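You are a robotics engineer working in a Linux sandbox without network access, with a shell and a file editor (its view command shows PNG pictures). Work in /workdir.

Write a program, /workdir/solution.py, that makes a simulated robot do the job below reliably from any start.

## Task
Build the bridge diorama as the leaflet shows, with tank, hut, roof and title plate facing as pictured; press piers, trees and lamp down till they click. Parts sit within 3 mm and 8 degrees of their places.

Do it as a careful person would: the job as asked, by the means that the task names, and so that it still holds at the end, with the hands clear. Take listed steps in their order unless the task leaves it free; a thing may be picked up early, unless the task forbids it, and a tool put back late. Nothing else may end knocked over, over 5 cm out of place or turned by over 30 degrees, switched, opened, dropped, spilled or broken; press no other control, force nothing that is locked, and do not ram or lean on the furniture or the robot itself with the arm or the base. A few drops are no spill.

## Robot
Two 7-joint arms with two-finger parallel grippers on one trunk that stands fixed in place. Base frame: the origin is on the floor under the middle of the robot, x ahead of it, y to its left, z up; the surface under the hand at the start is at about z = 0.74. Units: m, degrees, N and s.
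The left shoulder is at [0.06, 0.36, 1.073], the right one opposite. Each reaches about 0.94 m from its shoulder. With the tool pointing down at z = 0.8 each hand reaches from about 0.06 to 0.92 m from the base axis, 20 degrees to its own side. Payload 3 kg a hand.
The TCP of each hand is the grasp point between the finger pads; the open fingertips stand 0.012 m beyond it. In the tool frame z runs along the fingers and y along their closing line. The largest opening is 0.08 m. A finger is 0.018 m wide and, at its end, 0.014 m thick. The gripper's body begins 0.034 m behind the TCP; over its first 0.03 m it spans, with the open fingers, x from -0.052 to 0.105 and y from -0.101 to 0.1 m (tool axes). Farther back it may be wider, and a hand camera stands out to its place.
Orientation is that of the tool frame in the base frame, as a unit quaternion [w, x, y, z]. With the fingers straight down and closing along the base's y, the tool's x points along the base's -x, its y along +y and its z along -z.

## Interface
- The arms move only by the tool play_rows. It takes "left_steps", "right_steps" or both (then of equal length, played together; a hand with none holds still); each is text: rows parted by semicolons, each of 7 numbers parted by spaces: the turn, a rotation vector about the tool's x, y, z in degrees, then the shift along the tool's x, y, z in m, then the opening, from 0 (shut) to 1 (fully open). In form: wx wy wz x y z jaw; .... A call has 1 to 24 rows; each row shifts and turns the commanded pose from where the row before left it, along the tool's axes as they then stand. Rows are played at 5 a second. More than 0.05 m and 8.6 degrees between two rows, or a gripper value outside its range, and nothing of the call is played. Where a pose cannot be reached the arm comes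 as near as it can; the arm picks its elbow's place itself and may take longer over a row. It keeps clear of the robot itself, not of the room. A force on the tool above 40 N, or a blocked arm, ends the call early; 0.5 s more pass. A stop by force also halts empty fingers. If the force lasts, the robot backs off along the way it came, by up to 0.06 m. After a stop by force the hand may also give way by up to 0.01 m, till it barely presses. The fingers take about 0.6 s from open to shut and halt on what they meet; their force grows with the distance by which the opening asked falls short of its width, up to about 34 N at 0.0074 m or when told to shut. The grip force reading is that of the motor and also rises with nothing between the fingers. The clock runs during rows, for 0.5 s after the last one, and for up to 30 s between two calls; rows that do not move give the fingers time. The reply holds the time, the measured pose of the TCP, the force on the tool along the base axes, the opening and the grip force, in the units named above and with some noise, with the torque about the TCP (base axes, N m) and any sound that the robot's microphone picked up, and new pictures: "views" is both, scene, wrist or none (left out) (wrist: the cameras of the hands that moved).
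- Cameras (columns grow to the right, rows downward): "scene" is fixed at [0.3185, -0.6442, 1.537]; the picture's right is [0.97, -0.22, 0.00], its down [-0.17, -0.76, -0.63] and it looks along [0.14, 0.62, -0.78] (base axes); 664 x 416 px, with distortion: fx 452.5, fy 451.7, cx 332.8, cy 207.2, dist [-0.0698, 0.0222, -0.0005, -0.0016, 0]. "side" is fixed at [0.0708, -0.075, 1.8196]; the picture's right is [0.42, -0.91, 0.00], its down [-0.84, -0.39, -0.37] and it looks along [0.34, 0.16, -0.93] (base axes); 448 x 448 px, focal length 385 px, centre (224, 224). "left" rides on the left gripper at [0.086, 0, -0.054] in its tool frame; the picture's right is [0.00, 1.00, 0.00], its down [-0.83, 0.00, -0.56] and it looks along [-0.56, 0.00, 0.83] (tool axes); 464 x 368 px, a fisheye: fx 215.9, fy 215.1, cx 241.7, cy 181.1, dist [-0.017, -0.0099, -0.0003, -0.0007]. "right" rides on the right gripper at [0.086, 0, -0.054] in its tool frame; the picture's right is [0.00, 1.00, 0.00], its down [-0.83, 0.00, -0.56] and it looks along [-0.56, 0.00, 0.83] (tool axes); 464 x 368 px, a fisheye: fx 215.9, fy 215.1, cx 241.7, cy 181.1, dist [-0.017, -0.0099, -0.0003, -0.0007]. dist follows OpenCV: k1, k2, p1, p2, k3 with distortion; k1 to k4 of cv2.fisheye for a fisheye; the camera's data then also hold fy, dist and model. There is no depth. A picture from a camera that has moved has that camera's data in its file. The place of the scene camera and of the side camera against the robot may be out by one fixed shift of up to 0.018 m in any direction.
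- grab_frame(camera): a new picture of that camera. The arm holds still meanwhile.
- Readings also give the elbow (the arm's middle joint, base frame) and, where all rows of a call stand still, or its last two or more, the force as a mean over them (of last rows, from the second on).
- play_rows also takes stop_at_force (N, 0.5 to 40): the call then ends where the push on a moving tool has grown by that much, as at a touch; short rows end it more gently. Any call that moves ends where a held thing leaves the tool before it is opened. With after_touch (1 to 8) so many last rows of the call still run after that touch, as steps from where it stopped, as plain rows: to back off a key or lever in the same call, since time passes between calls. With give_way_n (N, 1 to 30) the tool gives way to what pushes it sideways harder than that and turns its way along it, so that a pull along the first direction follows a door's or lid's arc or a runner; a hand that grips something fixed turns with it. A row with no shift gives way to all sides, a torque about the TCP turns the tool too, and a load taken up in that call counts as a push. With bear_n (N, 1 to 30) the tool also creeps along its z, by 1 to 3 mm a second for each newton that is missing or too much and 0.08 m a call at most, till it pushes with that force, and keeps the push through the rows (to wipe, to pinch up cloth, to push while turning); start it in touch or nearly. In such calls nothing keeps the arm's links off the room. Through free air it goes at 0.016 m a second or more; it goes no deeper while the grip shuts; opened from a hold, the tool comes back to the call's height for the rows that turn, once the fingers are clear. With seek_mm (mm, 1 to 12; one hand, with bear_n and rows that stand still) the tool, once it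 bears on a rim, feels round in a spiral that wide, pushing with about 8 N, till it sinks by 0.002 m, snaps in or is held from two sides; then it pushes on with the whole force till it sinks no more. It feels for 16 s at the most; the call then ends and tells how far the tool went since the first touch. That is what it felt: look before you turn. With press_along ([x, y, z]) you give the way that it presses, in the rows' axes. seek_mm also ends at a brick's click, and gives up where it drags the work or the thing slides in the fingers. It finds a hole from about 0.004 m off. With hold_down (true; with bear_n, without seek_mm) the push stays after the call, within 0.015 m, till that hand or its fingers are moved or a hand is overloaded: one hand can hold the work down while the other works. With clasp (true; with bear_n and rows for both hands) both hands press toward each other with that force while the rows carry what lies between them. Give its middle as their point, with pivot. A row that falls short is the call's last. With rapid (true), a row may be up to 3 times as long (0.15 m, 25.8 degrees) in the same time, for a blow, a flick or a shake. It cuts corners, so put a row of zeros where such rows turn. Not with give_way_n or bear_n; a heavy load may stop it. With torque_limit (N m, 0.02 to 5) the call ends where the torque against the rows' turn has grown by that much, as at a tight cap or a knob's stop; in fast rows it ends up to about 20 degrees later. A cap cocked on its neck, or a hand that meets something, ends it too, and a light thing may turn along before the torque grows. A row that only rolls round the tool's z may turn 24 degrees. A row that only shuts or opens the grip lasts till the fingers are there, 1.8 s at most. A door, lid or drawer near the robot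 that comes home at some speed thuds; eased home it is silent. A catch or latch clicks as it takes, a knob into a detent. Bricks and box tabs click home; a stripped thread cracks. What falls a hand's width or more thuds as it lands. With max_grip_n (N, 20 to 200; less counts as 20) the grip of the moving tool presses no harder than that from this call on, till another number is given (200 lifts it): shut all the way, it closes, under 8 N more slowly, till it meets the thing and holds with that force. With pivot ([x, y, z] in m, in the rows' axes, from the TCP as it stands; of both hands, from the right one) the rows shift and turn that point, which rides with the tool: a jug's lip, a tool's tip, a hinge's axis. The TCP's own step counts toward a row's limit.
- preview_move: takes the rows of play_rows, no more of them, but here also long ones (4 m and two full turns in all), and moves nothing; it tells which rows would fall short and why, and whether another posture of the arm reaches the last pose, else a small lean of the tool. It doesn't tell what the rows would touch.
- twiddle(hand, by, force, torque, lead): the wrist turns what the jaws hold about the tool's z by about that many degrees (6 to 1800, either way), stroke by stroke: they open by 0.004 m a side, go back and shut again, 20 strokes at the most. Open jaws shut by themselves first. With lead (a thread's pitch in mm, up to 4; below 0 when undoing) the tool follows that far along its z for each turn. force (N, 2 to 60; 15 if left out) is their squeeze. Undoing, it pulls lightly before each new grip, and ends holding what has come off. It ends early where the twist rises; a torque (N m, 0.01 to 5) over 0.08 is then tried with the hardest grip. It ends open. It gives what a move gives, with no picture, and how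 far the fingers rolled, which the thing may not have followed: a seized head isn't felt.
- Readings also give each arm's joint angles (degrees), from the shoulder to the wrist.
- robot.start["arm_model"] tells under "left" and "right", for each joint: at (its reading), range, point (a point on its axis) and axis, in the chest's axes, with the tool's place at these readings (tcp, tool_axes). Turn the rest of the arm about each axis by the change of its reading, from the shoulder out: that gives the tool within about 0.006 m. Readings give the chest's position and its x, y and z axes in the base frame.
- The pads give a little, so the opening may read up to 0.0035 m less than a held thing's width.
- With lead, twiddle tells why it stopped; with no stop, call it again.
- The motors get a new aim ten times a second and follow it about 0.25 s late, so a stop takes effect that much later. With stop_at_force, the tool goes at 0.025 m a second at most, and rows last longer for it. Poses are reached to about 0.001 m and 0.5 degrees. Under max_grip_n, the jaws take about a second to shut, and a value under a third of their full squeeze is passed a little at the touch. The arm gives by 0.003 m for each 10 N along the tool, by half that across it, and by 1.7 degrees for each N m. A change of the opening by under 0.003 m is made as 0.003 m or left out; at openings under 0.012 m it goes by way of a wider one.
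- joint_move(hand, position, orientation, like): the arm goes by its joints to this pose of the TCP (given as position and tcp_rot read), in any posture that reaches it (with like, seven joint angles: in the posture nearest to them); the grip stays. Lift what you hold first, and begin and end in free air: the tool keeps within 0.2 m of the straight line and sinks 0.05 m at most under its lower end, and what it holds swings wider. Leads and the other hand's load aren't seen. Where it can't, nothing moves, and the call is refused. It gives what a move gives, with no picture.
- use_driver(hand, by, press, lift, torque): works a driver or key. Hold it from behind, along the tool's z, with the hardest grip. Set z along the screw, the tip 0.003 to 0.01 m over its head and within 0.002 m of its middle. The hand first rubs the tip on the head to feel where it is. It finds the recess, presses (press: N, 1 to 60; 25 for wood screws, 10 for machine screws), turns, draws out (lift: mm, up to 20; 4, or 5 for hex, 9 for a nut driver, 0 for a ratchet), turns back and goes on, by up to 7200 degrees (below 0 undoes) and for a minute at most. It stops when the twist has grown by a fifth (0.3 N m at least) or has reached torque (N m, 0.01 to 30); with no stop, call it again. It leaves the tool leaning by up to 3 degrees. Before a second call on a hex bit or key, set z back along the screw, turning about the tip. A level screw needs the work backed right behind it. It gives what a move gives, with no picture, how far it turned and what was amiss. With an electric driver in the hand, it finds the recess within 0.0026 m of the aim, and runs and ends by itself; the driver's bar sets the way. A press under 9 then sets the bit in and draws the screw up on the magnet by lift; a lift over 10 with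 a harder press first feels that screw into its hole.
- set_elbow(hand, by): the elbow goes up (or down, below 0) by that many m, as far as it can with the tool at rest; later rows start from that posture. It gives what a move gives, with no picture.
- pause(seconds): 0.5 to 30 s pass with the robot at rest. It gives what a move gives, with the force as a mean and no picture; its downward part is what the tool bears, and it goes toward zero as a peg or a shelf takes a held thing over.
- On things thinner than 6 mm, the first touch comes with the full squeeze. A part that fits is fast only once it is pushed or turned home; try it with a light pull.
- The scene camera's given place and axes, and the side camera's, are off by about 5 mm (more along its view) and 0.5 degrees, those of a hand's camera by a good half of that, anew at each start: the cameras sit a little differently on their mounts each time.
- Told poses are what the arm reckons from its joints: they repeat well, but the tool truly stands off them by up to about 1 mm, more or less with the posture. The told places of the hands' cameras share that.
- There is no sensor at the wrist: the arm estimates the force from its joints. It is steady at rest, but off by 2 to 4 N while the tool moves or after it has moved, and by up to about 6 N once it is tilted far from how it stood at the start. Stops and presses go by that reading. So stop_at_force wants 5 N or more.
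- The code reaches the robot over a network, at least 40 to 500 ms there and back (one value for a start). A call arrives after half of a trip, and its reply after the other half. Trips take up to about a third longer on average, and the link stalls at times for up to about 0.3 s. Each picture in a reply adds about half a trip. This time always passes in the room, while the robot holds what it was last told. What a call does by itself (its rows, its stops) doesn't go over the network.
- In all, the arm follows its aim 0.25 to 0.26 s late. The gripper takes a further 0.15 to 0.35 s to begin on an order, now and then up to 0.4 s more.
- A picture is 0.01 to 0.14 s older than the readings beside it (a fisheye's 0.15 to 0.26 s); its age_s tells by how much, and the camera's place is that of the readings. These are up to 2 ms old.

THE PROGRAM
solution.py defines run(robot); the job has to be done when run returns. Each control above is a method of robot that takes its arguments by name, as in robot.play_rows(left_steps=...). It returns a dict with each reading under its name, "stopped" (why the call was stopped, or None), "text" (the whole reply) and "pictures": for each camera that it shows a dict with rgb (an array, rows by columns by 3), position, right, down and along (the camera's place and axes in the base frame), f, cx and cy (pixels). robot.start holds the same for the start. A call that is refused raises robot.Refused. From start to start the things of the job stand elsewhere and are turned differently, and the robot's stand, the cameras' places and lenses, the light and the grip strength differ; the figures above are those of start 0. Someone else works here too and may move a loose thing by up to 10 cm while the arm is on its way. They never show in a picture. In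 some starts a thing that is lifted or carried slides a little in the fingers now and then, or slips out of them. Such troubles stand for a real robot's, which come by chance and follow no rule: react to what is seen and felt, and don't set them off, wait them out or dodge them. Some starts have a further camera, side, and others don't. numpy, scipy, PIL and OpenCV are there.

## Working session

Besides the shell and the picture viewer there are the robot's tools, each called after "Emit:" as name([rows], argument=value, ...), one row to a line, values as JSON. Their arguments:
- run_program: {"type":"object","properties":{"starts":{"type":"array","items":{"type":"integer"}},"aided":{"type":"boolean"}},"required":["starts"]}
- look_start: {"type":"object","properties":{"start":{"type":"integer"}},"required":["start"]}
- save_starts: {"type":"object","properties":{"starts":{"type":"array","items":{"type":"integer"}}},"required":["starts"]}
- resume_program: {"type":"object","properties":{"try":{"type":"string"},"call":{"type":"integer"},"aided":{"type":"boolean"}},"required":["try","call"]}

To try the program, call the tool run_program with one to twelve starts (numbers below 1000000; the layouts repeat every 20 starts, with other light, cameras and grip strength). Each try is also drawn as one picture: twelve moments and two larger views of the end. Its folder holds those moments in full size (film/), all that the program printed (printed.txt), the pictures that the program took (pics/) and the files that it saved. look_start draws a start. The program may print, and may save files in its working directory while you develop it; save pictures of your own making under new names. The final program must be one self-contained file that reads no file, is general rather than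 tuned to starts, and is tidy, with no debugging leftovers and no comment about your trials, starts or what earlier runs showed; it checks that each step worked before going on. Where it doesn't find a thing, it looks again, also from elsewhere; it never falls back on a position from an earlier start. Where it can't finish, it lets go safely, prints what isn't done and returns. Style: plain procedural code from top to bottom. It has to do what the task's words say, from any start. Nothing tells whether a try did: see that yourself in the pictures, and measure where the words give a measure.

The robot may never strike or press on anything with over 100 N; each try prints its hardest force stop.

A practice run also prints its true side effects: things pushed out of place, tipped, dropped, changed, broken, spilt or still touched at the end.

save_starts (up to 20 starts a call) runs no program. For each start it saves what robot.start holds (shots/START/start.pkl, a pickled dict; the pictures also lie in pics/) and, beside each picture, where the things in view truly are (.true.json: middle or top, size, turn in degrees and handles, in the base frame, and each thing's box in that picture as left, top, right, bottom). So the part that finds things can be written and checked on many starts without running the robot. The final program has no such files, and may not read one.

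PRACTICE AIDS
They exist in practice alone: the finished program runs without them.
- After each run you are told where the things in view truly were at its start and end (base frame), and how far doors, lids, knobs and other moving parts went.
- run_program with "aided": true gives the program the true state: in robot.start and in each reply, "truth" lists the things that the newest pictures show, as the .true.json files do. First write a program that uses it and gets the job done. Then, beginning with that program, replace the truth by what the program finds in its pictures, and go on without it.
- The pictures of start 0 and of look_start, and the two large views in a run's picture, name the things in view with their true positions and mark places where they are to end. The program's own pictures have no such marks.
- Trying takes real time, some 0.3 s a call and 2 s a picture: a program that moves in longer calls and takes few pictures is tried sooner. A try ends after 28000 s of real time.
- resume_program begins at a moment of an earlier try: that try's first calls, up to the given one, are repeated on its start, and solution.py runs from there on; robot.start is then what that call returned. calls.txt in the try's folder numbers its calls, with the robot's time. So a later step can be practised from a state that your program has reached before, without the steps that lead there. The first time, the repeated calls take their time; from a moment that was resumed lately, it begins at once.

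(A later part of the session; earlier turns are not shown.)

Emit:
run_program(starts=[150,151,152,153,154,155,156,157,158,159])

```text
start 150: the program ran to its end; ended at 865 s after 525 calls; force stops 0; side effects: none; picture: runs/055_start150/film.png
truly, at the start (base frame, m): diorama base middle [0.411, 0.05, 0.765], turned -90.0 degrees; bridge truss middle [0.498, 0.319, 0.757], turned -81.0 degrees; bridge truss middle [0.557, 0.403, 0.757], turned -107.0 degrees; bridge deck middle [0.379, 0.314, 0.745], turned -176.0 degrees; guard hut middle [0.242, 0.054, 0.757], turned 50.0 degrees; hut roof middle [0.366, -0.198, 0.751], turned -80.0 degrees; title plate middle [0.261, -0.02, 0.749], turned 169.0 degrees; forest green model middle [0.32, -0.381, 0.757], turned -75.0 degrees; bridge pier middle [0.245, 0.196, 0.75], turned -153.0 degrees; model tree middle [0.481, -0.157, 0.753], turned -58.0 degrees; bridge pier middle [0.272, 0.412, 0.75], turned -178.0 degrees; model tree middle [0.605, -0.229, 0.753], turned 2.0 degrees; model street lamp middle [0.455, -0.37, 0.748], turned -10.0 degrees; diorama leaflet middle [0.72, 0.056, 0.873], turned -86.0 degrees; yellow flock jar middle [0.786, 0.37, 0.776], turned -74.0 degrees; blue retail carton middle [0.806, -0.353, 0.815], turned -92.0 degrees
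truly, at the end (base frame, m): diorama base middle [0.411, 0.05, 0.765], turned -90.0 degrees; bridge truss middle [0.447, 0.05, 0.791], turned -90.0 degrees; bridge truss middle [0.375, 0.05, 0.791], turned 90.0 degrees; bridge deck middle [0.411, 0.05, 0.78], turned -90.0 degrees; guard hut middle [0.468, -0.07, 0.799], turned -90.0 degrees; hut roof middle [0.468, -0.07, 0.82], turned -90.0 degrees; title plate middle [0.339, 0.05, 0.763], turned -90.0 degrees; forest green model middle [0.412, 0.042, 0.798], turned -90.0 degrees; bridge pier middle [0.411, 0.09, 0.767], turned -90.0 degrees; model tree middle [0.355, 0.158, 0.822], turned -73.0 degrees; bridge pier middle [0.411, 0.01, 0.767], turned -90.0 degrees; model tree middle [0.469, 0.172, 0.822], turned -29.0 degrees; model street lamp middle [0.365, -0.052, 0.816], turned -28.0 degrees
truly, parts that move: green gift box lid flap turns from 90 (shut) to 0 (open) degrees: 0 at the start, 0 to 0 on the way, 0 at the end
The diorama is built.

start 151: the program ran to its end; ended at 1767 s after 1231 calls; force stops 0; side effects: dio tree1 on the floor; picture: runs/055_start151/film.png
truly, at the start (base frame, m): diorama base middle [0.45, 0.227, 0.765], turned 109.0 degrees; bridge truss middle [0.484, 0.539, 0.757], turned -111.0 degrees; bridge truss middle [0.548, 0.517, 0.757], turned -95.0 degrees; bridge deck middle [0.396, 0.51, 0.745], turned -93.0 degrees; guard hut middle [0.255, 0.134, 0.757], turned 17.0 degrees; hut roof middle [0.49, -0.163, 0.751], turned -32.0 degrees; title plate middle [0.261, 0.046, 0.749], turned 26.0 degrees; forest green model middle [0.285, -0.143, 0.757], turned -31.0 degrees; bridge pier middle [0.253, 0.395, 0.75], turned 29.0 degrees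; model tree middle [0.58, -0.266, 0.753], turned -90.0 degrees; bridge pier middle [0.322, 0.553, 0.75], turned -162.0 degrees; model tree middle [0.524, -0.258, 0.753], turned -97.0 degrees; model street lamp middle [0.35, -0.272, 0.748], turned -149.0 degrees; diorama leaflet middle [0.719, 0.244, 0.873], turned -88.0 degrees; blue retail carton middle [0.806, -0.203, 0.815], turned -92.0 degrees; yellow flock jar middle [0.786, 0.52, 0.776], turned -74.0 degrees
truly, at the end (base frame, m): diorama base middle [0.45, 0.227, 0.765], turned 109.0 degrees; bridge truss middle [0.416, 0.216, 0.791], turned 109.0 degrees; bridge truss middle [0.483, 0.239, 0.791], turned -71.0 degrees; bridge deck middle [0.45, 0.227, 0.78], turned 109.0 degrees; guard hut middle [0.357, 0.323, 0.799], turned 109.0 degrees; hut roof middle [0.357, 0.323, 0.82], turned -71.0 degrees; title plate middle [0.518, 0.25, 0.763], turned 109.0 degrees; forest green model middle [0.448, 0.234, 0.798], turned 109.0 degrees; bridge pier middle [0.462, 0.189, 0.767], turned 109.0 degrees; model tree middle [0.58, -0.266, 0.753], turned -90.0 degrees; bridge pier middle [0.437, 0.265, 0.767], turned -71.0 degrees; model tree middle [0.173, -0.379, 0.014], turned -29.0 degrees; model street lamp middle [0.46, 0.339, 0.816], turned 44.0 degrees
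truly, parts that move: green gift box lid flap turns from 90 (shut) to 0 (open) degrees: 0 at the start, 0 to 0 on the way, 0 at the end; green gift box lid turns from 90 (shut) to 0 (open) degrees: 0 at the start, 0 to 0 on the way, 0 at the end; green gift box right lid wing turns from 90 (shut) to 0 (open) degrees: 0 at the start, 0 to 0 on the way, 0 at the end; green gift box left lid wing turns from 90 (shut) to 0 (open) degrees: 0 at the start, 0 to 0 on the way, 0 at the end
Setback: the tank has slipped out of the fingers.
Setback: the tree has slipped out of the fingers.
Setback: a tree is not to be seen.
Setback: a tree is not to be seen.
Setback: a tree is not to be seen.
Setback: a tree is not to be seen.
Setback: a tree is not to be seen.
Setback: a tree is not to be seen.
Setback: a tree is not to be seen.
Setback: a tree is not to be seen.
Setback: a tree is not to be seen.
Not done: tree, tree

start 152: the program ran to its end; ended at 937 s after 567 calls; force stops 0; side effects: none; picture: runs/055_start152/film.png
truly, at the start (base frame, m): diorama base middle [0.502, 0.133, 0.765], turned 91.0 degrees; bridge truss middle [0.686, 0.384, 0.757], turned -105.0 degrees; bridge truss middle [0.586, 0.468, 0.757], turned -80.0 degrees; bridge deck middle [0.428, 0.441, 0.745], turned 98.0 degrees; guard hut middle [0.582, -0.23, 0.757], turned 126.0 degrees; hut roof middle [0.4, -0.325, 0.751], turned 103.0 degrees; title plate middle [0.39, -0.246, 0.749], turned -160.0 degrees; forest green model middle [0.788, -0.304, 0.757], turned -116.0 degrees; bridge pier middle [0.351, 0.162, 0.75], turned 16.0 degrees; model tree middle [0.656, -0.374, 0.753], turned -58.0 degrees; bridge pier middle [0.346, 0.276, 0.75], turned -25.0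 degrees; model tree middle [0.537, -0.113, 0.753], turned -44.0 degrees; model street lamp middle [0.581, -0.354, 0.748], turned 119.0 degrees; diorama leaflet middle [0.798, 0.034, 0.873], turned -104.0 degrees; blue retail carton middle [0.906, -0.303, 0.815], turned -92.0 degrees; yellow flock jar middle [0.886, 0.42, 0.776], turned -74.0 degrees
truly, at the end (base frame, m): diorama base middle [0.502, 0.134, 0.765], turned 91.0 degrees; bridge truss middle [0.466, 0.133, 0.791], turned -89.0 degrees; bridge truss middle [0.538, 0.134, 0.791], turned 92.0 degrees; bridge deck middle [0.502, 0.134, 0.78], turned 92.0 degrees; guard hut middle [0.442, 0.252, 0.799], turned 92.0 degrees; hut roof middle [0.442, 0.252, 0.82], turned 92.0 degrees; title plate middle [0.573, 0.135, 0.763], turned 91.0 degrees; forest green model middle [0.501, 0.141, 0.798], turned 92.0 degrees; bridge pier middle [0.503, 0.094, 0.767], turned 92.0 degrees; model tree middle [0.447, 0.01, 0.822], turned 46.0 degrees; bridge pier middle [0.501, 0.174, 0.767], turned 91.0 degrees; model tree middle [0.56, 0.027, 0.822], turned 56.0 degrees; model street lamp middle [0.545, 0.237, 0.816], turned 22.0 degrees
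truly, parts that move: green gift box lid flap turns from 90 (shut) to 0 (open) degrees: 0 at the start, 0 to 0 on the way, 0 at the end; green gift box lid turns from 90 (shut) to 0 (open) degrees: 0 at the start, 0 to 0 on the way, 0 at the end; green gift box left lid wing turns from 90 (shut) to 0 (open) degrees: 0 at the start, 0 to 0 on the way, 0 at the end; green gift box right lid wing turns from 90 (shut) to 0 (open) degrees: 0 at the start, 0 to 0 on the way, 0 at the end
Setback: the tree has slipped out of the fingers.
Setback: the fingers met something beside the tree.
The diorama is built.

start 153: the program ran to its end; ended at 981 s after 581 calls; force stops 0; side effects: none; picture: runs/055_start153/film.png
truly, at the start (base frame, m): diorama base middle [0.448, 0.222, 0.765], turned -107.0 degrees; bridge truss middle [0.48, 0.522, 0.757], turned -93.0 degrees; bridge truss middle [0.526, 0.503, 0.757], turned -104.0 degrees; bridge deck middle [0.407, 0.523, 0.745], turned -94.0 degrees; guard hut middle [0.238, 0.186, 0.757], turned -180.0 degrees; hut roof middle [0.36, -0.072, 0.751], turned -41.0 degrees; title plate middle [0.393, -0.168, 0.749], turned 167.0 degrees; forest green model middle [0.446, -0.313, 0.757], turned 145.0 degrees; bridge pier middle [0.257, 0.348, 0.75], turned -43.0 degrees; model tree middle [0.242, -0.117, 0.753], turned -116.0 degrees; bridge pier middle [0.305, 0.465, 0.75], turned -23.0 degrees; model tree middle [0.657, -0.12, 0.753], turned -159.0 degrees; model street lamp middle [0.488, -0.048, 0.748], turned -100.0 degrees; diorama leaflet middle [0.72, 0.247, 0.873], turned -89.0 degrees; yellow flock jar middle [0.786, 0.52, 0.776], turned -74.0 degrees; brown flock jar middle [0.798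, 0.595, 0.776], turned -88.0 degrees
truly, at the end (base frame, m): diorama base middle [0.447, 0.222, 0.765], turned -107.0 degrees; bridge truss middle [0.413, 0.232, 0.791], turned 73.0 degrees; bridge truss middle [0.482, 0.211, 0.791], turned 74.0 degrees; bridge deck middle [0.447, 0.223, 0.78], turned 73.0 degrees; guard hut middle [0.468, 0.09, 0.799], turned -106.0 degrees; hut roof middle [0.469, 0.09, 0.82], turned 74.0 degrees; title plate middle [0.378, 0.243, 0.763], turned -106.0 degrees; forest green model middle [0.446, 0.216, 0.798], turned -106.0 degrees; bridge pier middle [0.459, 0.26, 0.767], turned 73.0 degrees; model tree middle [0.425, 0.342, 0.822], turned -148.0 degrees; bridge pier middle [0.436, 0.184, 0.767], turned -106.0 degrees; model tree middle [0.538, 0.323, 0.822], turned 89.0 degrees; model street lamp middle [0.374, 0.137, 0.816], turned -49.0 degrees
truly, parts that move: green gift box lid flap turns from 90 (shut) to 0 (open) degrees: 0 at the start, 0 to 0 on the way, 0 at the end; green gift box lid turns from 90 (shut) to 0 (open) degrees: 0 at the start, 0 to 0 on the way, 0 at the end; green gift box right lid wing turns from 90 (shut) to 0 (open) degrees: 0 at the start, 0 to 0 on the way, 0 at the end
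Setback: the deck does not sit right.
The diorama is built.

start 154: the program ran to its end; ended at 903 s after 516 calls; force stops 0; side effects: none; picture: runs/055_start154/film.png
truly, at the start (base frame, m): diorama base middle [0.486, 0.006, 0.765], turned -89.0 degrees; bridge truss middle [0.53, 0.339, 0.757], turned -101.0 degrees; bridge truss middle [0.606, 0.328, 0.757], turned -80.0 degrees; bridge deck middle [0.445, 0.322, 0.745], turned -77.0 degrees; guard hut middle [0.321, 0.023, 0.757], turned -179.0 degrees; hut roof middle [0.484, -0.233, 0.751], turned 125.0 degrees; title plate middle [0.329, -0.196, 0.749], turned 120.0 degrees; forest green model middle [0.363, -0.468, 0.757], turned -22.0 degrees; bridge pier middle [0.343, 0.421, 0.75], turned 144.0 degrees; model tree middle [0.633, -0.425, 0.753], turned -91.0 degrees; bridge pier middle [0.323, 0.207, 0.75], turned -80.0 degrees; model tree middle [0.32, -0.299, 0.753], turned 4.0 degrees; model street lamp middle [0.489, -0.319, 0.748], turned 121.0 degrees; diorama leaflet middle [0.781, 0.046, 0.873], turned -80.0 degrees
truly, at the end (base frame, m): diorama base middle [0.486, 0.005, 0.765], turned -89.0 degrees; bridge truss middle [0.451, 0.005, 0.791], turned 91.0 degrees; bridge truss middle [0.522, 0.007, 0.791], turned 91.0 degrees; bridge deck middle [0.486, 0.005, 0.78], turned -89.0 degrees; guard hut middle [0.547, -0.113, 0.799], turned -89.0 degrees; hut roof middle [0.547, -0.113, 0.82], turned 91.0 degrees; title plate middle [0.414, 0.004, 0.763], turned -89.0 degrees; forest green model middle [0.488, -0.002, 0.798], turned -89.0 degrees; bridge pier middle [0.487, -0.035, 0.767], turned -89.0 degrees; model tree middle [0.541, 0.129, 0.822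], turned 92.0 degrees; bridge pier middle [0.485, 0.045, 0.767], turned -89.0 degrees; model tree middle [0.428, 0.112, 0.822], turned 78.0 degrees; model street lamp middle [0.443, -0.098, 0.816], turned 121.0 degrees
truly, parts that move: green gift box lid flap turns from 90 (shut) to 0 (open) degrees: 0 at the start, 0 to 0 on the way, 0 at the end; green gift box lid turns from 90 (shut) to 0 (open) degrees: 0 at the start, 0 to 0 on the way, 0 at the end; green gift box left lid wing turns from 90 (shut) to 0 (open) degrees: 0 at the start, 0 to 0 on the way, 0 at the end
The diorama is built.

start 155: the program ran to its end; ended at 1114 s after 645 calls; force stops 0; side effects: none; picture: runs/055_start155/film.png
truly, at the start (base frame, m): diorama base middle [0.466, 0.08, 0.765], turned -97.0 degrees; bridge truss middle [0.643, 0.365, 0.757], turned -82.0 degrees; bridge truss middle [0.731, 0.394, 0.757], turned -96.0 degrees; bridge deck middle [0.553, 0.374, 0.745], turned -71.0 degrees; guard hut middle [0.834, -0.387, 0.757], turned 179.0 degrees; hut roof middle [0.634, -0.036, 0.751], turned -170.0 degrees; title plate middle [0.524, -0.133, 0.749], turned 13.0 degrees; forest green model middle [0.486, -0.281, 0.757], turned -113.0 degrees; bridge pier middle [0.433, 0.379, 0.75], turned 83.0 degrees; model tree middle [0.665, -0.254, 0.753], turned 54.0 degrees; bridge pier middle [0.661, 0.229, 0.75], turned 95.0 degrees; model tree middle [0.625, -0.122, 0.753], turned 91.0 degrees; model street lamp middle [0.756, -0.372, 0.748], turned -86.0 degrees; diorama leaflet middle [0.868, 0.022, 0.873], turned -101.0 degrees; blue retail carton middle [0.956, -0.353, 0.815], turned -92.0 degrees; green gift box lid flap middle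 [0.536, -0.703, 0.741], turned to 0.0 degrees (shut 90.0, open 0.0)
truly, at the end (base frame, m): diorama base middle [0.466, 0.08, 0.765], turned -97.0 degrees; bridge truss middle [0.501, 0.076, 0.791], turned -97.0 degrees; bridge truss middle [0.43, 0.084, 0.791], turned -98.0 degrees; bridge deck middle [0.466, 0.081, 0.78], turned -97.0 degrees; guard hut middle [0.507, -0.046, 0.799], turned -97.0 degrees; hut roof middle [0.507, -0.046, 0.82], turned -97.0 degrees; title plate middle [0.394, 0.089, 0.763], turned -97.0 degrees; forest green model middle [0.465, 0.074, 0.798], turned -97.0 degrees; bridge pier middle [0.461, 0.04, 0.767], turned -97.0 degrees; model tree middle [0.539, 0.194, 0.822], turned 23.0 degrees; bridge pier middle [0.471, 0.12, 0.767], turned -97.0 degrees; model tree middle [0.424, 0.194, 0.822], turned -136.0 degrees; model street lamp middle [0.407, -0.015, 0.816], turned -112.0 degrees
truly, parts that move: green gift box lid flap turns from 90 (shut) to 0 (open) degrees: 0 at the start, 0 to 0 on the way, 0 at the end
Setback: the pier has slipped out of the fingers.
Setback: the pier has slipped out of the fingers.
Setback: the tree has slipped out of the fingers.
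The diorama is built.

start 156: the program ran to its end; ended at 999 s after 545 calls; force stops 0; side effects: none; picture: runs/055_start156/film.png
truly, at the start (base frame, m): diorama base middle [0.411, 0.1, 0.765], turned -90.0 degrees; bridge truss middle [0.583, 0.314, 0.757], turned -84.0 degrees; bridge truss middle [0.508, 0.445, 0.757], turned -110.0 degrees; bridge deck middle [0.384, 0.406, 0.745], turned 100.0 degrees; guard hut middle [0.573, -0.407, 0.757], turned -47.0 degrees; hut roof middle [0.504, -0.261, 0.751], turned -114.0 degrees; title plate middle [0.235, -0.261, 0.749], turned 114.0 degrees; forest green model middle [0.252, 0.05, 0.757], turned 81.0 degrees; bridge pier middle [0.258, 0.267, 0.75], turned 64.0 degrees; model tree middle [0.552, 0.051, 0.753], turned -128.0 degrees; bridge pier middle [0.277, 0.397, 0.75], turned -130.0 degrees; model tree middle [0.395, -0.312, 0.753], turned 146.0 degrees; model street lamp middle [0.47, -0.191, 0.748], turned -31.0 degrees; blue retail carton middle [0.806, -0.303, 0.815], turned -92.0 degrees; blue retail carton middle [0.806, -0.3, 0.765], turned -88.0 degrees; diorama leaflet middle [0.724, 0.098, 0.873], turned -90.0 degrees
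truly, at the end (base frame, m): diorama base middle [0.411, 0.1, 0.765], turned -90.0 degrees; bridge truss middle [0.447, 0.099, 0.791], turned 90.0 degrees; bridge truss middle [0.375, 0.099, 0.791], turned 90.0 degrees; bridge deck middle [0.412, 0.1, 0.78], turned 90.0 degrees; guard hut middle [0.469, -0.02, 0.799], turned -90.0 degrees; hut roof middle [0.469, -0.02, 0.82], turned -90.0 degrees; title plate middle [0.339, 0.1, 0.763], turned -90.0 degrees; forest green model middle [0.412, 0.093, 0.798], turned -90.0 degrees; bridge pier middle [0.411, 0.14, 0.767], turned 90.0 degrees; model tree middle [0.355, 0.208, 0.822], turned -133.0 degrees; bridge pier middle [0.411, 0.06, 0.767], turned 90.0 degrees; model tree middle [0.469, 0.222, 0.822], turned 30.0 degrees; model street lamp middle [0.365, -0.002, 0.816], turned 1.0 degrees
truly, parts that move: green gift box lid flap turns from 90 (shut) to 0 (open) degrees: 0 at the start, 0 to 0 on the way, 0 at the end
Setback: the pier has slipped out of the fingers.
Setback: the fingers did not close on the pier.
The diorama is built.

start 157: the program ran to its end; ended at 861 s after 536 calls; force stops 0; side effects: none; picture: runs/055_start157/film.png
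truly, at the start (base frame, m): diorama base middle [0.446, 0.19, 0.765], turned -85.0 degrees; bridge truss middle [0.546, 0.532, 0.757], turned -96.0 degrees; bridge truss middle [0.613, 0.451, 0.757], turned -89.0 degrees; bridge deck middle [0.471, 0.509, 0.745], turned 76.0 degrees; guard hut middle [0.396, -0.071, 0.757], turned -101.0 degrees; hut roof middle [0.29, -0.033, 0.751], turned -28.0 degrees; title plate middle [0.476, -0.276, 0.749], turned -109.0 degrees; forest green model middle [0.673, -0.213, 0.757], turned 2.0 degrees; bridge pier middle [0.357, 0.482, 0.75], turned -31.0 degrees; model tree middle [0.627, 0.034, 0.753], turned -79.0 degrees; bridge pier middle [0.286, 0.273, 0.75], turned -19.0 degrees; model tree middle [0.503, -0.118, 0.753], turned 140.0 degrees; model street lamp middle [0.291, 0.128, 0.748], turned -158.0 degrees; blue retail carton middle [0.856, -0.203, 0.815], turned -92.0 degrees; blue retail carton middle [0.856, -0.2, 0.765], turned -88.0 degrees; blue retail carton middle [0.856, -0.394, 0.815], turned -89.0 degrees
truly, at the end (base frame, m): diorama base middle [0.446, 0.19, 0.765], turned -85.0 degrees; bridge truss middle [0.41, 0.187, 0.791], turned 96.0 degrees; bridge truss middle [0.481, 0.194, 0.791], turned 95.0 degrees; bridge deck middle [0.446, 0.19, 0.78], turned -85.0 degrees; guard hut middle [0.514, 0.076, 0.799], turned -85.0 degrees; hut roof middle [0.514, 0.076, 0.82], turned 95.0 degrees; title plate middle [0.374, 0.184, 0.763], turned -85.0 degrees; forest green model middle [0.447, 0.183, 0.798], turned -85.0 degrees; bridge pier middle [0.449, 0.151, 0.767], turned -85.0 degrees; model tree middle [0.38, 0.293, 0.822], turned 140.0 degrees; bridge pier middle [0.442, 0.23, 0.767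], turned 96.0 degrees; model tree middle [0.492, 0.317, 0.822], turned 96.0 degrees; model street lamp middle [0.41, 0.084, 0.816], turned 157.0 degrees
truly, parts that move: green gift box lid flap turns from 90 (shut) to 0 (open) degrees: 0 at the start, 0 to 0 on the way, 0 at the end; green gift box lid turns from 90 (shut) to 0 (open) degrees: 0 at the start, 0 to 0 on the way, 0 at the end; green gift box left lid wing turns from 90 (shut) to 0 (open) degrees: 0 at the start, 0 to 0 on the way, 0 at the end; green gift box right lid wing turns from 90 (shut) to 0 (open) degrees: 0 at the start, 0 to 0 on the way, 0 at the end
The diorama is built.

start 158: the program ran to its end; ended at 824 s after 531 calls; force stops 0; side effects: none; picture: runs/055_start158/film.png
truly, at the start (base frame, m): diorama base middle [0.563, 0.103, 0.765], turned -86.0 degrees; bridge truss middle [0.584, 0.382, 0.757], turned -97.0 degrees; bridge truss middle [0.629, 0.409, 0.757], turned -91.0 degrees; bridge deck middle [0.401, 0.461, 0.745], turned -154.0 degrees; guard hut middle [0.474, -0.134, 0.757], turned -11.0 degrees; hut roof middle [0.406, 0.022, 0.751], turned -70.0 degrees; title plate middle [0.324, -0.312, 0.749], turned 92.0 degrees; forest green model middle [0.431, -0.235, 0.757], turned 180.0 degrees; bridge pier middle [0.38, 0.308, 0.75], turned -114.0 degrees; model tree middle [0.393, -0.146, 0.753], turned -95.0 degrees; bridge pier middle [0.37, 0.144, 0.75], turned -46.0 degrees; model tree middle [0.525, -0.335, 0.753], turned -95.0 degrees; model street lamp middle [0.606, -0.175, 0.748], turned -67.0 degrees; diorama leaflet middle [0.795, 0.143, 0.873], turned -91.0 degrees
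truly, at the end (base frame, m): diorama base middle [0.563, 0.102, 0.765], turned -86.0 degrees; bridge truss middle [0.598, 0.105, 0.791], turned 94.0 degrees; bridge truss middle [0.527, 0.1, 0.791], turned 94.0 degrees; bridge deck middle [0.563, 0.103, 0.78], turned -86.0 degrees; guard hut middle [0.627, -0.014, 0.799], turned -86.0 degrees; hut roof middle [0.627, -0.014, 0.82], turned 93.0 degrees; title plate middle [0.491, 0.098, 0.763], turned -86.0 degrees; forest green model middle [0.564, 0.095, 0.798], turned -86.0 degrees; bridge pier middle [0.566, 0.062, 0.767], turned 94.0 degrees; model tree middle [0.5, 0.206, 0.822], turned 94.0 degrees; bridge pier middle [0.56, 0.142, 0.767], turned -86.0 degrees; model tree middle [0.613, 0.228, 0.822], turned -146.0 degrees; model street lamp middle [0.524, -0.002, 0.816], turned 63.0 degrees
truly, parts that move: green gift box lid flap turns from 90 (shut) to 0 (open) degrees: 0 at the start, 0 to 0 on the way, 0 at the end; green gift box left lid wing turns from 90 (shut) to 0 (open) degrees: 0 at the start, 0 to 0 on the way, 0 at the end; green gift box lid turns from 90 (shut) to 0 (open) degrees: 0 at the start, 0 to 0 on the way, 0 at the end; green gift box right lid wing turns from 90 (shut) to 0 (open) degrees: 0 at the start, 0 to 0 on the way, 0 at the end
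Setback: the fingers did not close on the plate.
The diorama is built.

start 159: the program ran to its end; ended at 850 s after 543 calls; force stops 0; side effects: none; picture: runs/055_start159/film.png
truly, at the start (base frame, m): diorama base middle [0.645, 0.088, 0.765], turned -91.0 degrees; bridge truss middle [0.69, 0.395, 0.757], turned -94.0 degrees; bridge truss middle [0.743, 0.412, 0.757], turned -100.0 degrees; bridge deck middle [0.556, 0.341, 0.745], turned 165.0 degrees; guard hut middle [0.505, 0.048, 0.757], turned 22.0 degrees; hut roof middle [0.863, -0.35, 0.751], turned 178.0 degrees; title plate middle [0.447, 0.129, 0.749], turned 53.0 degrees; forest green model middle [0.507, -0.368, 0.757], turned -146.0 degrees; bridge pier middle [0.553, 0.511, 0.75], turned -145.0 degrees; model tree middle [0.447, -0.086, 0.753], turned -116.0 degrees; bridge pier middle [0.462, 0.224, 0.75], turned -136.0 degrees; model tree middle [0.683, -0.151, 0.753], turned -132.0 degrees; model street lamp middle [0.649, -0.393, 0.748], turned 29.0 degrees; diorama leaflet middle [0.89, 0.051, 0.873], turned -98.0 degrees; blue retail carton middle [1.006, -0.303, 0.815], turned -92.0 degrees; blue retail carton middle [1.006, -0.3, 0.765], turned -88.0 degrees
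truly, at the end (base frame, m): diorama base middle [0.645, 0.087, 0.765], turned -91.0 degrees; bridge truss middle [0.681, 0.087, 0.792], turned 89.0 degrees; bridge truss middle [0.609, 0.088, 0.792], turned -91.0 degrees; bridge deck middle [0.645, 0.088, 0.78], turned 89.0 degrees; guard hut middle [0.7, -0.033, 0.799], turned -91.0 degrees; hut roof middle [0.7, -0.033, 0.82], turned -91.0 degrees; title plate middle [0.573, 0.088, 0.763], turned -90.0 degrees; forest green model middle [0.645, 0.08, 0.799], turned -90.0 degrees; bridge pier middle [0.644, 0.047, 0.767], turned -91.0 degrees; model tree middle [0.59, 0.196, 0.822], turned 119.0 degrees; bridge pier middle [0.645, 0.128, 0.769], turned 89.0 degrees; model tree middle [0.704, 0.209, 0.822], turned 107.0 degrees; model street lamp middle [0.598, -0.014, 0.816], turned -61.0 degrees
truly, parts that move: green gift box lid flap turns from 90 (shut) to 0 (open) degrees: 0 at the start, 0 to 0 on the way, 0 at the end; green gift box lid turns from 90 (shut) to 0 (open) degrees: 0 at the start, 0 to 0 on the way, 0 at the end; green gift box right lid wing turns from 90 (shut) to 0 (open) degrees: 0 at the start, 0 to 0 on the way, 0 at the end
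Not done: the click of a pier
```

View /workdir/runs/055_start151/film.png

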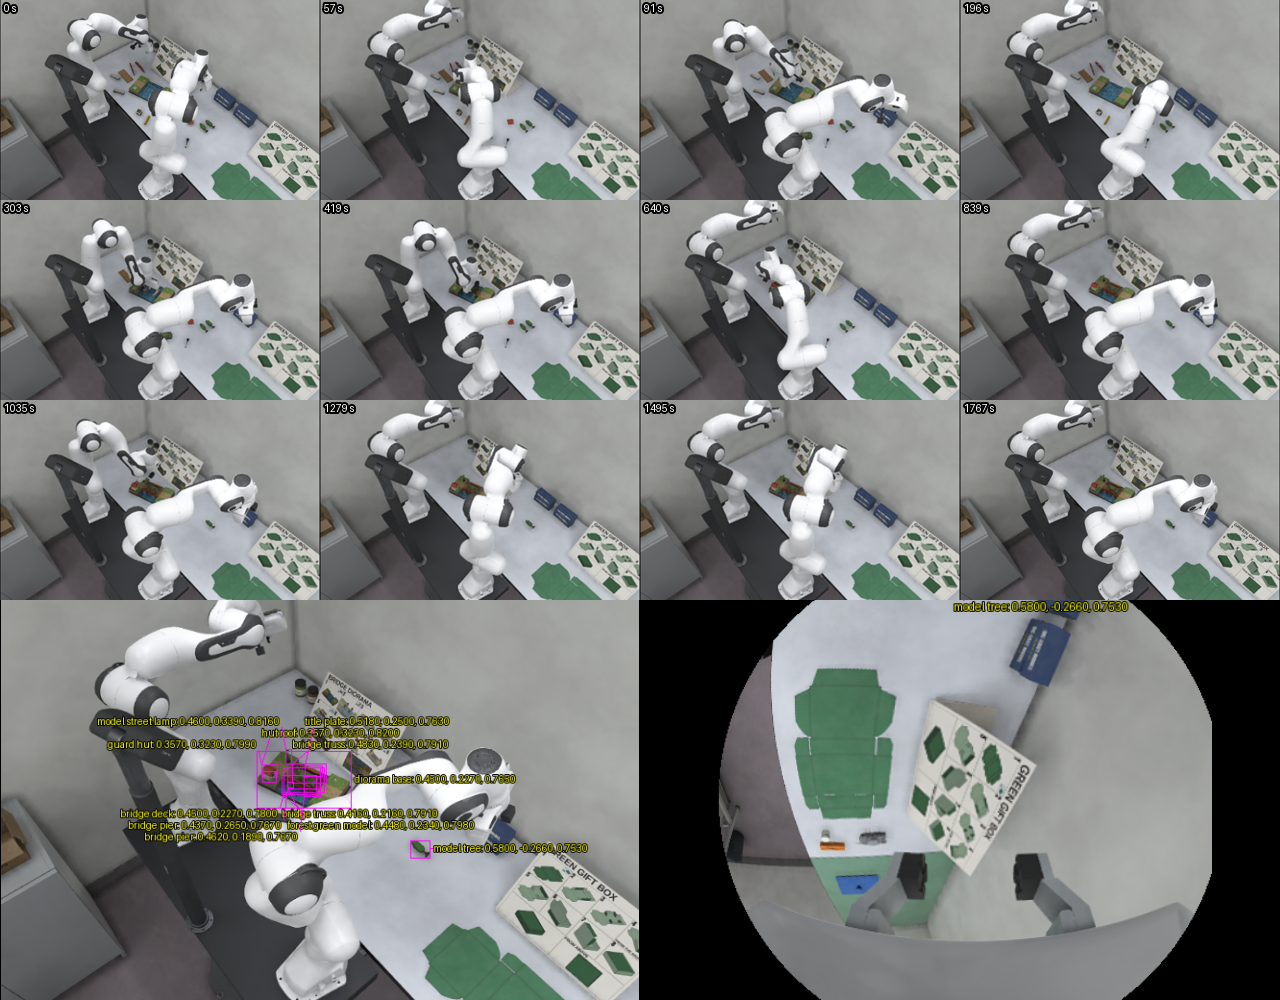

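```bash
cd /workdir; ls runs/055_start159 runs/055_start159/pics | head -40; sed -n 1,200p runs/055_start159/calls.txt | awk '{printf "%s:%s:%s  ", $1,$2,$4} END{print ""}' | fold -w 200; cat tmp/seq.py
```

```text
runs/055_start159:
calls.txt
film
film.png
pics
printed.txt
solution.py

runs/055_start159/pics:
000_left.json
000_left.png
000_right.json
000_right.png
000_scene.json
000_scene.png
000_side.json
000_side.png
007_left.json
007_left.png
010_left.json
010_left.png
014_left.json
014_left.png
017_left.json
017_left.png
022_right.json
022_right.png
026_right.json
026_right.png
029_right.json
029_right.png
033_right.json
033_right.png
040_right.json
040_right.png
047_right.json
047_right.png
050_right.json
050_right.png
054_right.json
1:1.0:play_rows  2:2.1:play_rows  3:4.2:joint_move  4:5.7:joint_move  5:6.5:play_rows  6:6.5:grab_frame  7:8.6:joint_move  8:9.3:play_rows  9:9.4:grab_frame  10:10.8:joint_move  11:11.6:play_rows  12:
11.6:grab_frame  13:13.7:joint_move  14:14.4:play_rows  15:14.5:grab_frame  16:16.6:joint_move  17:18.1:joint_move  18:18.9:play_rows  19:18.9:grab_frame  20:21.0:joint_move  21:21.8:play_rows  22:21.
8:grab_frame  23:24.0:joint_move  24:25.5:play_rows  25:25.5:grab_frame  26:27.6:joint_move  27:28.4:play_rows  28:28.4:grab_frame  29:42.9:joint_move  30:45.2:joint_move  31:47.6:joint_move  32:48.3:
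play_rows  33:48.4:grab_frame  34:50.9:joint_move  35:53.1:joint_move  36:55.4:joint_move  37:57.6:joint_move  38:58.3:play_rows  39:58.4:grab_frame  40:59.5:joint_move  41:60.2:play_rows  42:60.3:gra
b_frame  43:62.0:joint_move  44:62.7:play_rows  45:62.8:grab_frame  46:64.7:joint_move  47:65.5:play_rows  48:65.5:grab_frame  49:67.8:joint_move  50:68.6:play_rows  51:68.6:grab_frame  52:71.8:joint_
move  53:74.4:joint_move  54:76.2:joint_move  55:77.8:play_rows  56:77.9:grab_frame  57:79.1:joint_move  58:79.8:play_rows  59:79.9:grab_frame  60:81.5:joint_move  61:82.2:play_rows  62:82.3:grab_fram
e  63:84.2:joint_move  64:84.9:play_rows  65:85.0:grab_frame  66:86.5:joint_move  67:87.2:play_rows  68:87.3:grab_frame  69:89.5:joint_move  70:90.3:play_rows  71:90.3:grab_frame  72:122.6:joint_move 
 73:124.8:joint_move  74:127.1:joint_move  75:129.4:joint_move  76:130.8:play_rows  77:131.6:play_rows  78:131.6:grab_frame  79:134.3:play_rows  80:136.2:play_rows  81:137.4:play_rows  82:138.9:play_r
ows  83:141.7:joint_move  84:144.2:joint_move  85:144.9:play_rows  86:144.9:grab_frame  87:146.1:play_rows  88:147.7:play_rows  89:149.1:play_rows  90:150.6:play_rows  91:152.0:play_rows  92:154.5:joi
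nt_move  93:156.4:joint_move  94:157.7:play_rows  95:158.4:play_rows  96:158.5:grab_frame  97:160.4:play_rows  98:162.4:play_rows  99:163.5:play_rows  100:165.1:play_rows  101:167.4:joint_move  102:16
9.6:joint_move  103:170.3:play_rows  104:170.4:grab_frame  105:173.7:play_rows  106:174.5:play_rows  107:174.5:grab_frame  108:175.8:play_rows  109:178.2:play_rows  110:179.1:play_rows  111:179.8:play
_rows  112:180.0:grab_frame  113:181.3:play_rows  114:183.7:play_rows  115:184.9:play_rows  116:186.1:play_rows  117:187.2:play_rows  118:188.2:play_rows  119:189.7:play_rows  120:191.3:play_rows  121
:192.6:play_rows  122:193.7:play_rows  123:196.1:play_rows  124:197.3:play_rows  125:198.4:play_rows  126:199.6:play_rows  127:200.7:play_rows  128:201.8:play_rows  129:203.0:play_rows  130:204.2:play
_rows  131:205.5:play_rows  132:206.3:play_rows  133:206.3:grab_frame  134:210.3:joint_move  135:212.2:joint_move  136:214.1:joint_move  137:215.9:joint_move  138:217.1:play_rows  139:217.8:play_rows 
 140:217.9:grab_frame  141:220.1:play_rows  142:222.0:play_rows  143:223.3:play_rows  144:224.9:play_rows  145:227.7:joint_move  146:230.2:joint_move  147:230.9:play_rows  148:231.0:grab_frame  149:23
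2.1:play_rows  150:233.7:play_rows  151:235.3:play_rows  152:236.4:play_rows  153:238.0:play_rows  154:240.3:joint_move  155:242.2:joint_move  156:243.4:play_rows  157:244.2:play_rows  158:244.2:grab_
frame  159:246.3:play_rows  160:248.2:play_rows  161:249.4:play_rows  162:250.9:play_rows  163:253.2:joint_move  164:254.5:joint_move  165:256.0:play_rows  166:256.1:grab_frame  167:259.4:play_rows  1
68:260.1:play_rows  169:260.2:grab_frame  170:261.5:play_rows  171:263.8:play_rows  172:265.0:play_rows  173:266.1:play_rows  174:267.3:play_rows  175:268.5:play_rows  176:269.7:play_rows  177:270.6:p
lay_rows  178:272.2:play_rows  179:273.7:play_rows  180:275.7:joint_move  181:277.7:joint_move  182:279.6:play_rows  183:280.4:play_rows  184:280.4:grab_frame  185:282.3:play_rows  186:284.3:play_rows
  187:285.9:play_rows  188:287.5:play_rows  189:289.0:joint_move  190:290.3:joint_move  191:291.1:play_rows  192:291.2:grab_frame  193:294.6:play_rows  194:295.3:play_rows  195:295.4:grab_frame  196:2
99.9:play_rows  197:302.1:play_rows  198:303.0:play_rows  199:304.4:play_rows  200:305.1:play_rows  
import sys,glob,json,cv2,numpy as np,re
run,t0,t1=sys.argv[1],float(sys.argv[2]),float(sys.argv[3]); cols=int(sys.argv[4]) if len(sys.argv)>4 else 4
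grabs=[(int(l.split()[0]),float(l.split()[1])) for l in open(f'runs/{run}/calls.txt') if 'grab_frame' in l]
fs=sorted([f for f in glob.glob(f'runs/{run}/pics/*.png') if not f.split('/')[-1].startswith('000')],key=lambda f:int(f.split('/')[-1].split('_')[0]))
assert len(fs)==len(grabs),(len(fs),len(grabs)); T=[]
for f,(c,t) in zip(fs,grabs):
    if t0<=t<=t1:
        p=json.load(open(f[:-4]+'.json')); print(c,t,f.split('/')[-1],np.round(p['position'],3),np.round(p['along'],2))
        im=cv2.imread(f)[:310,20:]; im=(255*(im/255)**.75).astype(np.uint8); cv2.putText(im,f"{c} {t:.0f}s {f.split('_')[-1][0]}",(4,18),0,.6,(0,255,255),2); T.append(im)
T+=[T[0]*0]*(-len(T)%cols); cv2.imwrite('tmp/seq.png',np.vstack([np.hstack(T[i:i+cols]) for i in range(0,len(T),cols)]))
```

```bash
cd /workdir && sed -n 2075,2193p solution.py; cat dev/debug.py
```

```text
        hunt(world.things[name])
    else:
        advance(world.things[name], None)


def advance(part, seat):
    """Makes a part's next move toward its seat or, without a seat, out of the way."""
    part.handled = True
    if world.base.lost:
        look_over()
    if part.lost:
        hunt(part)
    if not part.hand:
        unclutter(part)
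    ending, pick_up, put = plan_move(part, None if seat is None else world.base.pose @ seat)
    if not ending and seat is None:
        part.lost = not (part.hand or part.examined)
        raise Trouble(f"no hand can move the {part.kind} aside")
    if not ending:
        make_room(part, seat)
    elif ending == "drag":
        drag(part, pick_up, put)
    elif not part.hand and not pick(part, pick_up):
        part.misses += 1
        part.lost = part.misses % 3 == 0
    elif ending == "insert":
        insert(part, seat, put)
    elif ending == "pass":
        hand_over(part, put)
    else:
        lay(part, put, any_way=ending == "aside")


def fill_seat(kind, seat):
    """Moves a part, in as many moves as it takes, until it sits at a seat; returns it if it does."""
    setbacks, part = 0, None
    for _ in range(MOST_MOVES):
        world.doubt = max(0, setbacks - 1)
        try:
            part = next_part(kind, seat)
            held = next((thing for thing in loose_parts() if thing.hand), part)
            advance(held, seat if held is part else None)
        except SETBACKS as trouble:
            recover(trouble)
            setbacks += 1
        if part and part.seat is not None:
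            return part
        if setbacks == MOST_SETBACKS:
            break
    return None


def clear_surroundings():
    """Moves those parts to free places that the growing diorama would box in."""
    world.doubt = 0
    for part in loose_parts():
        for _ in range(6):
            try:
                if not (part.hand or gets_boxed_in(part)):
                    break
                advance(part, None)
            except SETBACKS as trouble:
                recover(trouble)


def check_work(fitted):
    """Looks the diorama over and strikes off the parts that do not sit right."""
    views = look_over()
    for number, part in reversed(list(enumerate(fitted))):
        proven = part.clicked or (part.kind in BEARING and fitted[number + 1])
        if not (proven or sits_right(part, views) or inspect(part, [])):
            fitted[number] = None


def build(fitted):
    """Goes through the leaflet's steps, looks the work over and does again what is amiss."""
    for _ in range(3):
        for number, (kind, *place) in enumerate(STEPS):
            if kind in TALL and not fitted[number]:
                clear_surroundings()
            fitted[number] = fitted[number] or fill_seat(kind, shift(*place))
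            if not fitted[number]:
                return
        try:
            check_work(fitted)
            if all(fitted):
                return
        except SETBACKS as trouble:
            recover(trouble)


def clear_hands():
    """Puts down what a hand still holds and folds both arms away."""
    for hand in HANDS:
        part = arms[hand].load
        put = part and set_aside(part, ways_to_pick(part, [], []))[2]
        if put:
            lay(part, put, any_way=True)
    for hand in HANDS:
        park(hand)


def run(robot):
    set_up(robot)
    fitted = [None] * len(STEPS)
    try:
        survey()
        build(fitted)
    except SETBACKS as trouble:
        print(f"Stopped: {trouble}.")
    for _ in range(3):
        try:
            clear_hands()
            break
        except SETBACKS as trouble:
            recover(trouble)
    undone = [kind for part, (kind, *_) in zip(fitted, STEPS) if not part]
    undone += [f"the click of a {part.kind}" for part in fitted if part and part.kind in CLICKING and not part.clicked]
    print("Not done: " + ", ".join(undone) if undone else "The diorama is built.")

# ================================================================ DEBUG (development only)
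import pickle as _pk, time as _tm, traceback as _tb, copy as _cp
np.set_printoptions(precision=1, suppress=True, linewidth=200)
_D = Record(n=0, truth=[], now=[], log=[], depth=0, calls=0)
def _kind(x):
    n = x['name'].split()[-1]; n = {'model': 'tank'}.get(n, n)
    if x['name'] == 'diorama leaflet': return 'leaflet'
    return n if n in SHAPES and n != 'leaflet' else None
def _err(t):
    c = [x for x in _D.truth if _kind(x) == t.kind]
    if not c: return '(no truth)'
    m = middle_of(t); x = min(c, key=lambda x: np.linalg.norm(np.array(x['centre']) - m))
    tilt = math.degrees(math.acos(np.clip(t.pose[2, 2], -1, 1)))
    yaw = math.degrees(math.atan2(t.pose[1, 0], t.pose[0, 0])); n = 360 / SYMMETRY.get(t.kind, 1)
    dy = f"yaw {(yaw - x['yaw'] + n / 2) % n - n / 2:.1f}" if tilt < 45 and n > 40 else ''
    return f"est-true {(m - x['centre']) / MM} {dy} tilt {tilt:.1f}/{x['tilt']}"
def _seat(t):
    c = [x for x in _D.truth if _kind(x) == t.kind]; b = [x for x in _D.truth if _kind(x) == 'base']
    if not c or not b: return ''
    x = min(c, key=lambda x: np.linalg.norm(np.array(x['centre']) - middle_of(t))); b = b[0]
    p = apply(inv(on_table(*b['centre'][:2], b['yaw'])), x['centre']) / MM
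    return f"TRUE on base {p[:2]} foot {(x['foot_top_z'][0] - TABLE) / MM:.1f} mid {p[2]:.1f} yaw {(x['yaw'] - b['yaw'] + 180) % 360 - 180:.1f} tilt {x['tilt']}"
_F = open('log.txt', 'w')
_print = print
def print(*a):
    _print(*a, file=_F, flush=True); _print(*a) if not str(a[0]).startswith('[') else None
def _say(*a): print(f"[{_D.calls} {world.reading['time']:.0f}s p{_D.n}]", *a)
class _Spy:
    def __init__(s, r): s.r = r; s.start = r.start; s.Refused = r.Refused
    def __getattr__(s, name):
        def call(**k):
            _D.calls += 1
            try: r = getattr(s.r, name)(**k)
            except s.Refused as e: _say('  REFUSED', name, e); raise
            t = r.get('truth', []); _D.now = t['things'] if isinstance(t, dict) else t
            if name == 'grab_frame':
                t = r.get('truth', []); _D.truth = t['things'] if isinstance(t, dict) else t; _D.n += 1
                p = dict(r['pictures'][k['camera']]); p['rgb'] = cv2.imencode('.png', p['rgb'])[1]
                _D.log.append(dict(hand=k['camera'], pic=p, truth=_D.truth, call=_D.calls, stack=[f.name for f in _tb.extract_stack()][-7:-2],
                                   reading={a: b for a, b in world.reading.items() if a not in ('pictures', 'text', 'truth', 'arm_model')},
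                                   things=[_cp.deepcopy(vars(t)) for t in world.things]))
            if (r.get('stopped') and 'as much as was asked' not in r['stopped']) or r.get('heard', 'snap') != 'snap': _say('  ', name, 'stopped:', r.get('stopped'), 'heard:', r.get('heard'))
            if getattr(world, 'leaflet', None) and name != 'grab_frame':
                for h in HANDS:
                    if not arms[h].parked:
                        c, rad = arm_balls(h, np.radians(r[h + '_joint angles'])[None]); d = outside(SHAPES['leaflet'], apply(inv(world.leaflet.pose), c[0, :12])).min(1) - rad[:12]
                        if d.min() < 0.004: _say('  CLOSE to leaflet', name, h, d.argmin(), round(d.min() / MM, 1))
            if 'seek_mm' in k: _say('  SEEK', r['text'].split('chest axes')[-1][-260:].replace('\n', ' '))
            return r
        return call
def _wrap(name, after):
    f = globals()[name]
    def g(*a, **k):
        t = _tm.process_time(); r = f(*a, **k); after(r, _tm.process_time() - t, *a, **k); return r
    globals()[name] = g
def _vis(v): return f"{v.hand[0]} {v.cost:.1f}" + (f" w{v.grasp.width} tilt{math.degrees(math.acos(min(1, -(v.pose @ v.grasp.pose)[2, 2]))):.0f} at {v.pose[:2, 3] / MM}" if hasattr(v, 'pose') else ' held')
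def _sv(r, t):
    _say(f'survey cpu {t:.0f}', [x.kind for x in world.things], {h: ((inv(arms[h].told_mount) @ arms[h].mount)[:3, 3] / MM) for h in HANDS})
_wrap('survey', _sv)
_wrap('plan_move', lambda r, t, p, g: _say(f'PLAN {p.kind} cpu {t:.1f}:', r[0], *([_vis(r[1]), f'gcost {r[1].grasp.cost:.1f} sag {r[1].grasp.sag:.0f}', '>', _vis(r[2]) if r[0] != 'pass' else ''] if r[0] else [])))
_wrap('spot_again', lambda r, t, p, v: _say(f'  spot {p.kind} {r} cpu {t:.1f}', _err(p)))
_wrap('settle_facing', lambda r, t, p, v: _say(f'  facing {r}', _err(p)) if p.kind in LOOKALIKES else None)
_wrap('pick', lambda r, t, p, v: _say(f'  pick {r} gap {gap(v.hand):.1f}'))
_wrap('look_at_load', lambda v, t, p: _say(f'  load gap {v.gap:.1f} slid {(p.pose[:3, 3] - (v.tool @ inv(p.grasp.pose))[:3, 3]) / MM}', _err(p)))
_wrap('follow_base', lambda r, t, v: _say('    base', _err(world.base)))
def _tap(r, t, p, s):
    c = [x for x in _D.now if _kind(x) == p.kind]; b = [x for x in _D.now if _kind(x) == 'base']; o = ''
    if c and b:
        x = min(c, key=lambda x: np.linalg.norm(np.array(x['centre']) - apply(world.base.pose @ s, SHAPES[p.kind].middle))); b = b[0]
        B = on_table(*b['centre'][:2], b['yaw']); e = (apply(inv(B), x['centre']) - apply(s, SHAPES[p.kind].middle)) / MM
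        ty = unit(tool_pose(p.hand)[:3, 1] * (1, 1, 0)); w = B[:3, :3] @ e
        o = f"TRUE off base-axes {e} tap-axes [{w @ np.cross(ty, (0, 0, 1)):.1f} {w @ ty:.1f}] yaw {(x['yaw'] - b['yaw'] + 45) % 90 - 45:.1f} tilt {x['tilt']}"
    _say(f'    TAP {p.kind} height {r:.1f} F', np.array(world.reading[p.hand + '_contact_force']), o)
_wrap('height_over', _tap)
_wrap('press', lambda r, t, h, u, m=0: _say(f'    press {r} F {push(h) - u:.1f} (unloaded {u})'))
_wrap('sits_right', lambda r, t, p, v: _say(f'  SITS {p.kind} {r}', _err(p), _seat(p)))
_wrap('is_seated', lambda r, t, p, h, doubtful: _say(f'  SEATED {p.kind} {r}', _seat(p)))
_wrap('examine', lambda r, t, p, at: _say(f'  examined {p.kind} {r} cpu {t:.0f} at {at[:2] / MM}', _err(p)))
_wrap('hand_over', lambda r, t, p, v: _say(f'  handed over, gap {gap(p.hand):.1f}'))
_wrap('set_jaws', lambda r, t, h, mm: _say(f'    shut {h} gap {gap(h):.1f}') if mm == 0 else None)
_run = run
def run(robot):
    try: _run(_Spy(robot))
    except Exception: print(_tb.format_exc())
    _say('END cpu', round(_tm.process_time()))
    _pk.dump(dict(log=_D.log, start={k: v for k, v in robot.start.items() if k != 'pictures'}, pics=robot.start['pictures'],
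                  arms={h: dict(mount=arms[h].mount, white=getattr(arms[h], 'white', None)) for h in HANDS},
                  world={k: getattr(world, k, None) for k in ('front', 'back', 'left', 'right', 'clutter')}, final=[vars(t) for t in world.things]), open('dbg.pkl', 'wb'))
_wrap('calibrate_on_base', lambda r, t, v: _say(f'  calibrated {r}', _err(world.base)))
_wrap('look_for', lambda r, t, k, v: _say(f'  look_for {k}', _err(r) if r else None))
_recover = recover
def recover(t):
    if not isinstance(t, Trouble): print('EXC ' + _tb.format_exc())
    _recover(t)
_wrap('gets_boxed_in', lambda r, t, p: _say(f'  BOXED {p.kind}') if r else None)
```

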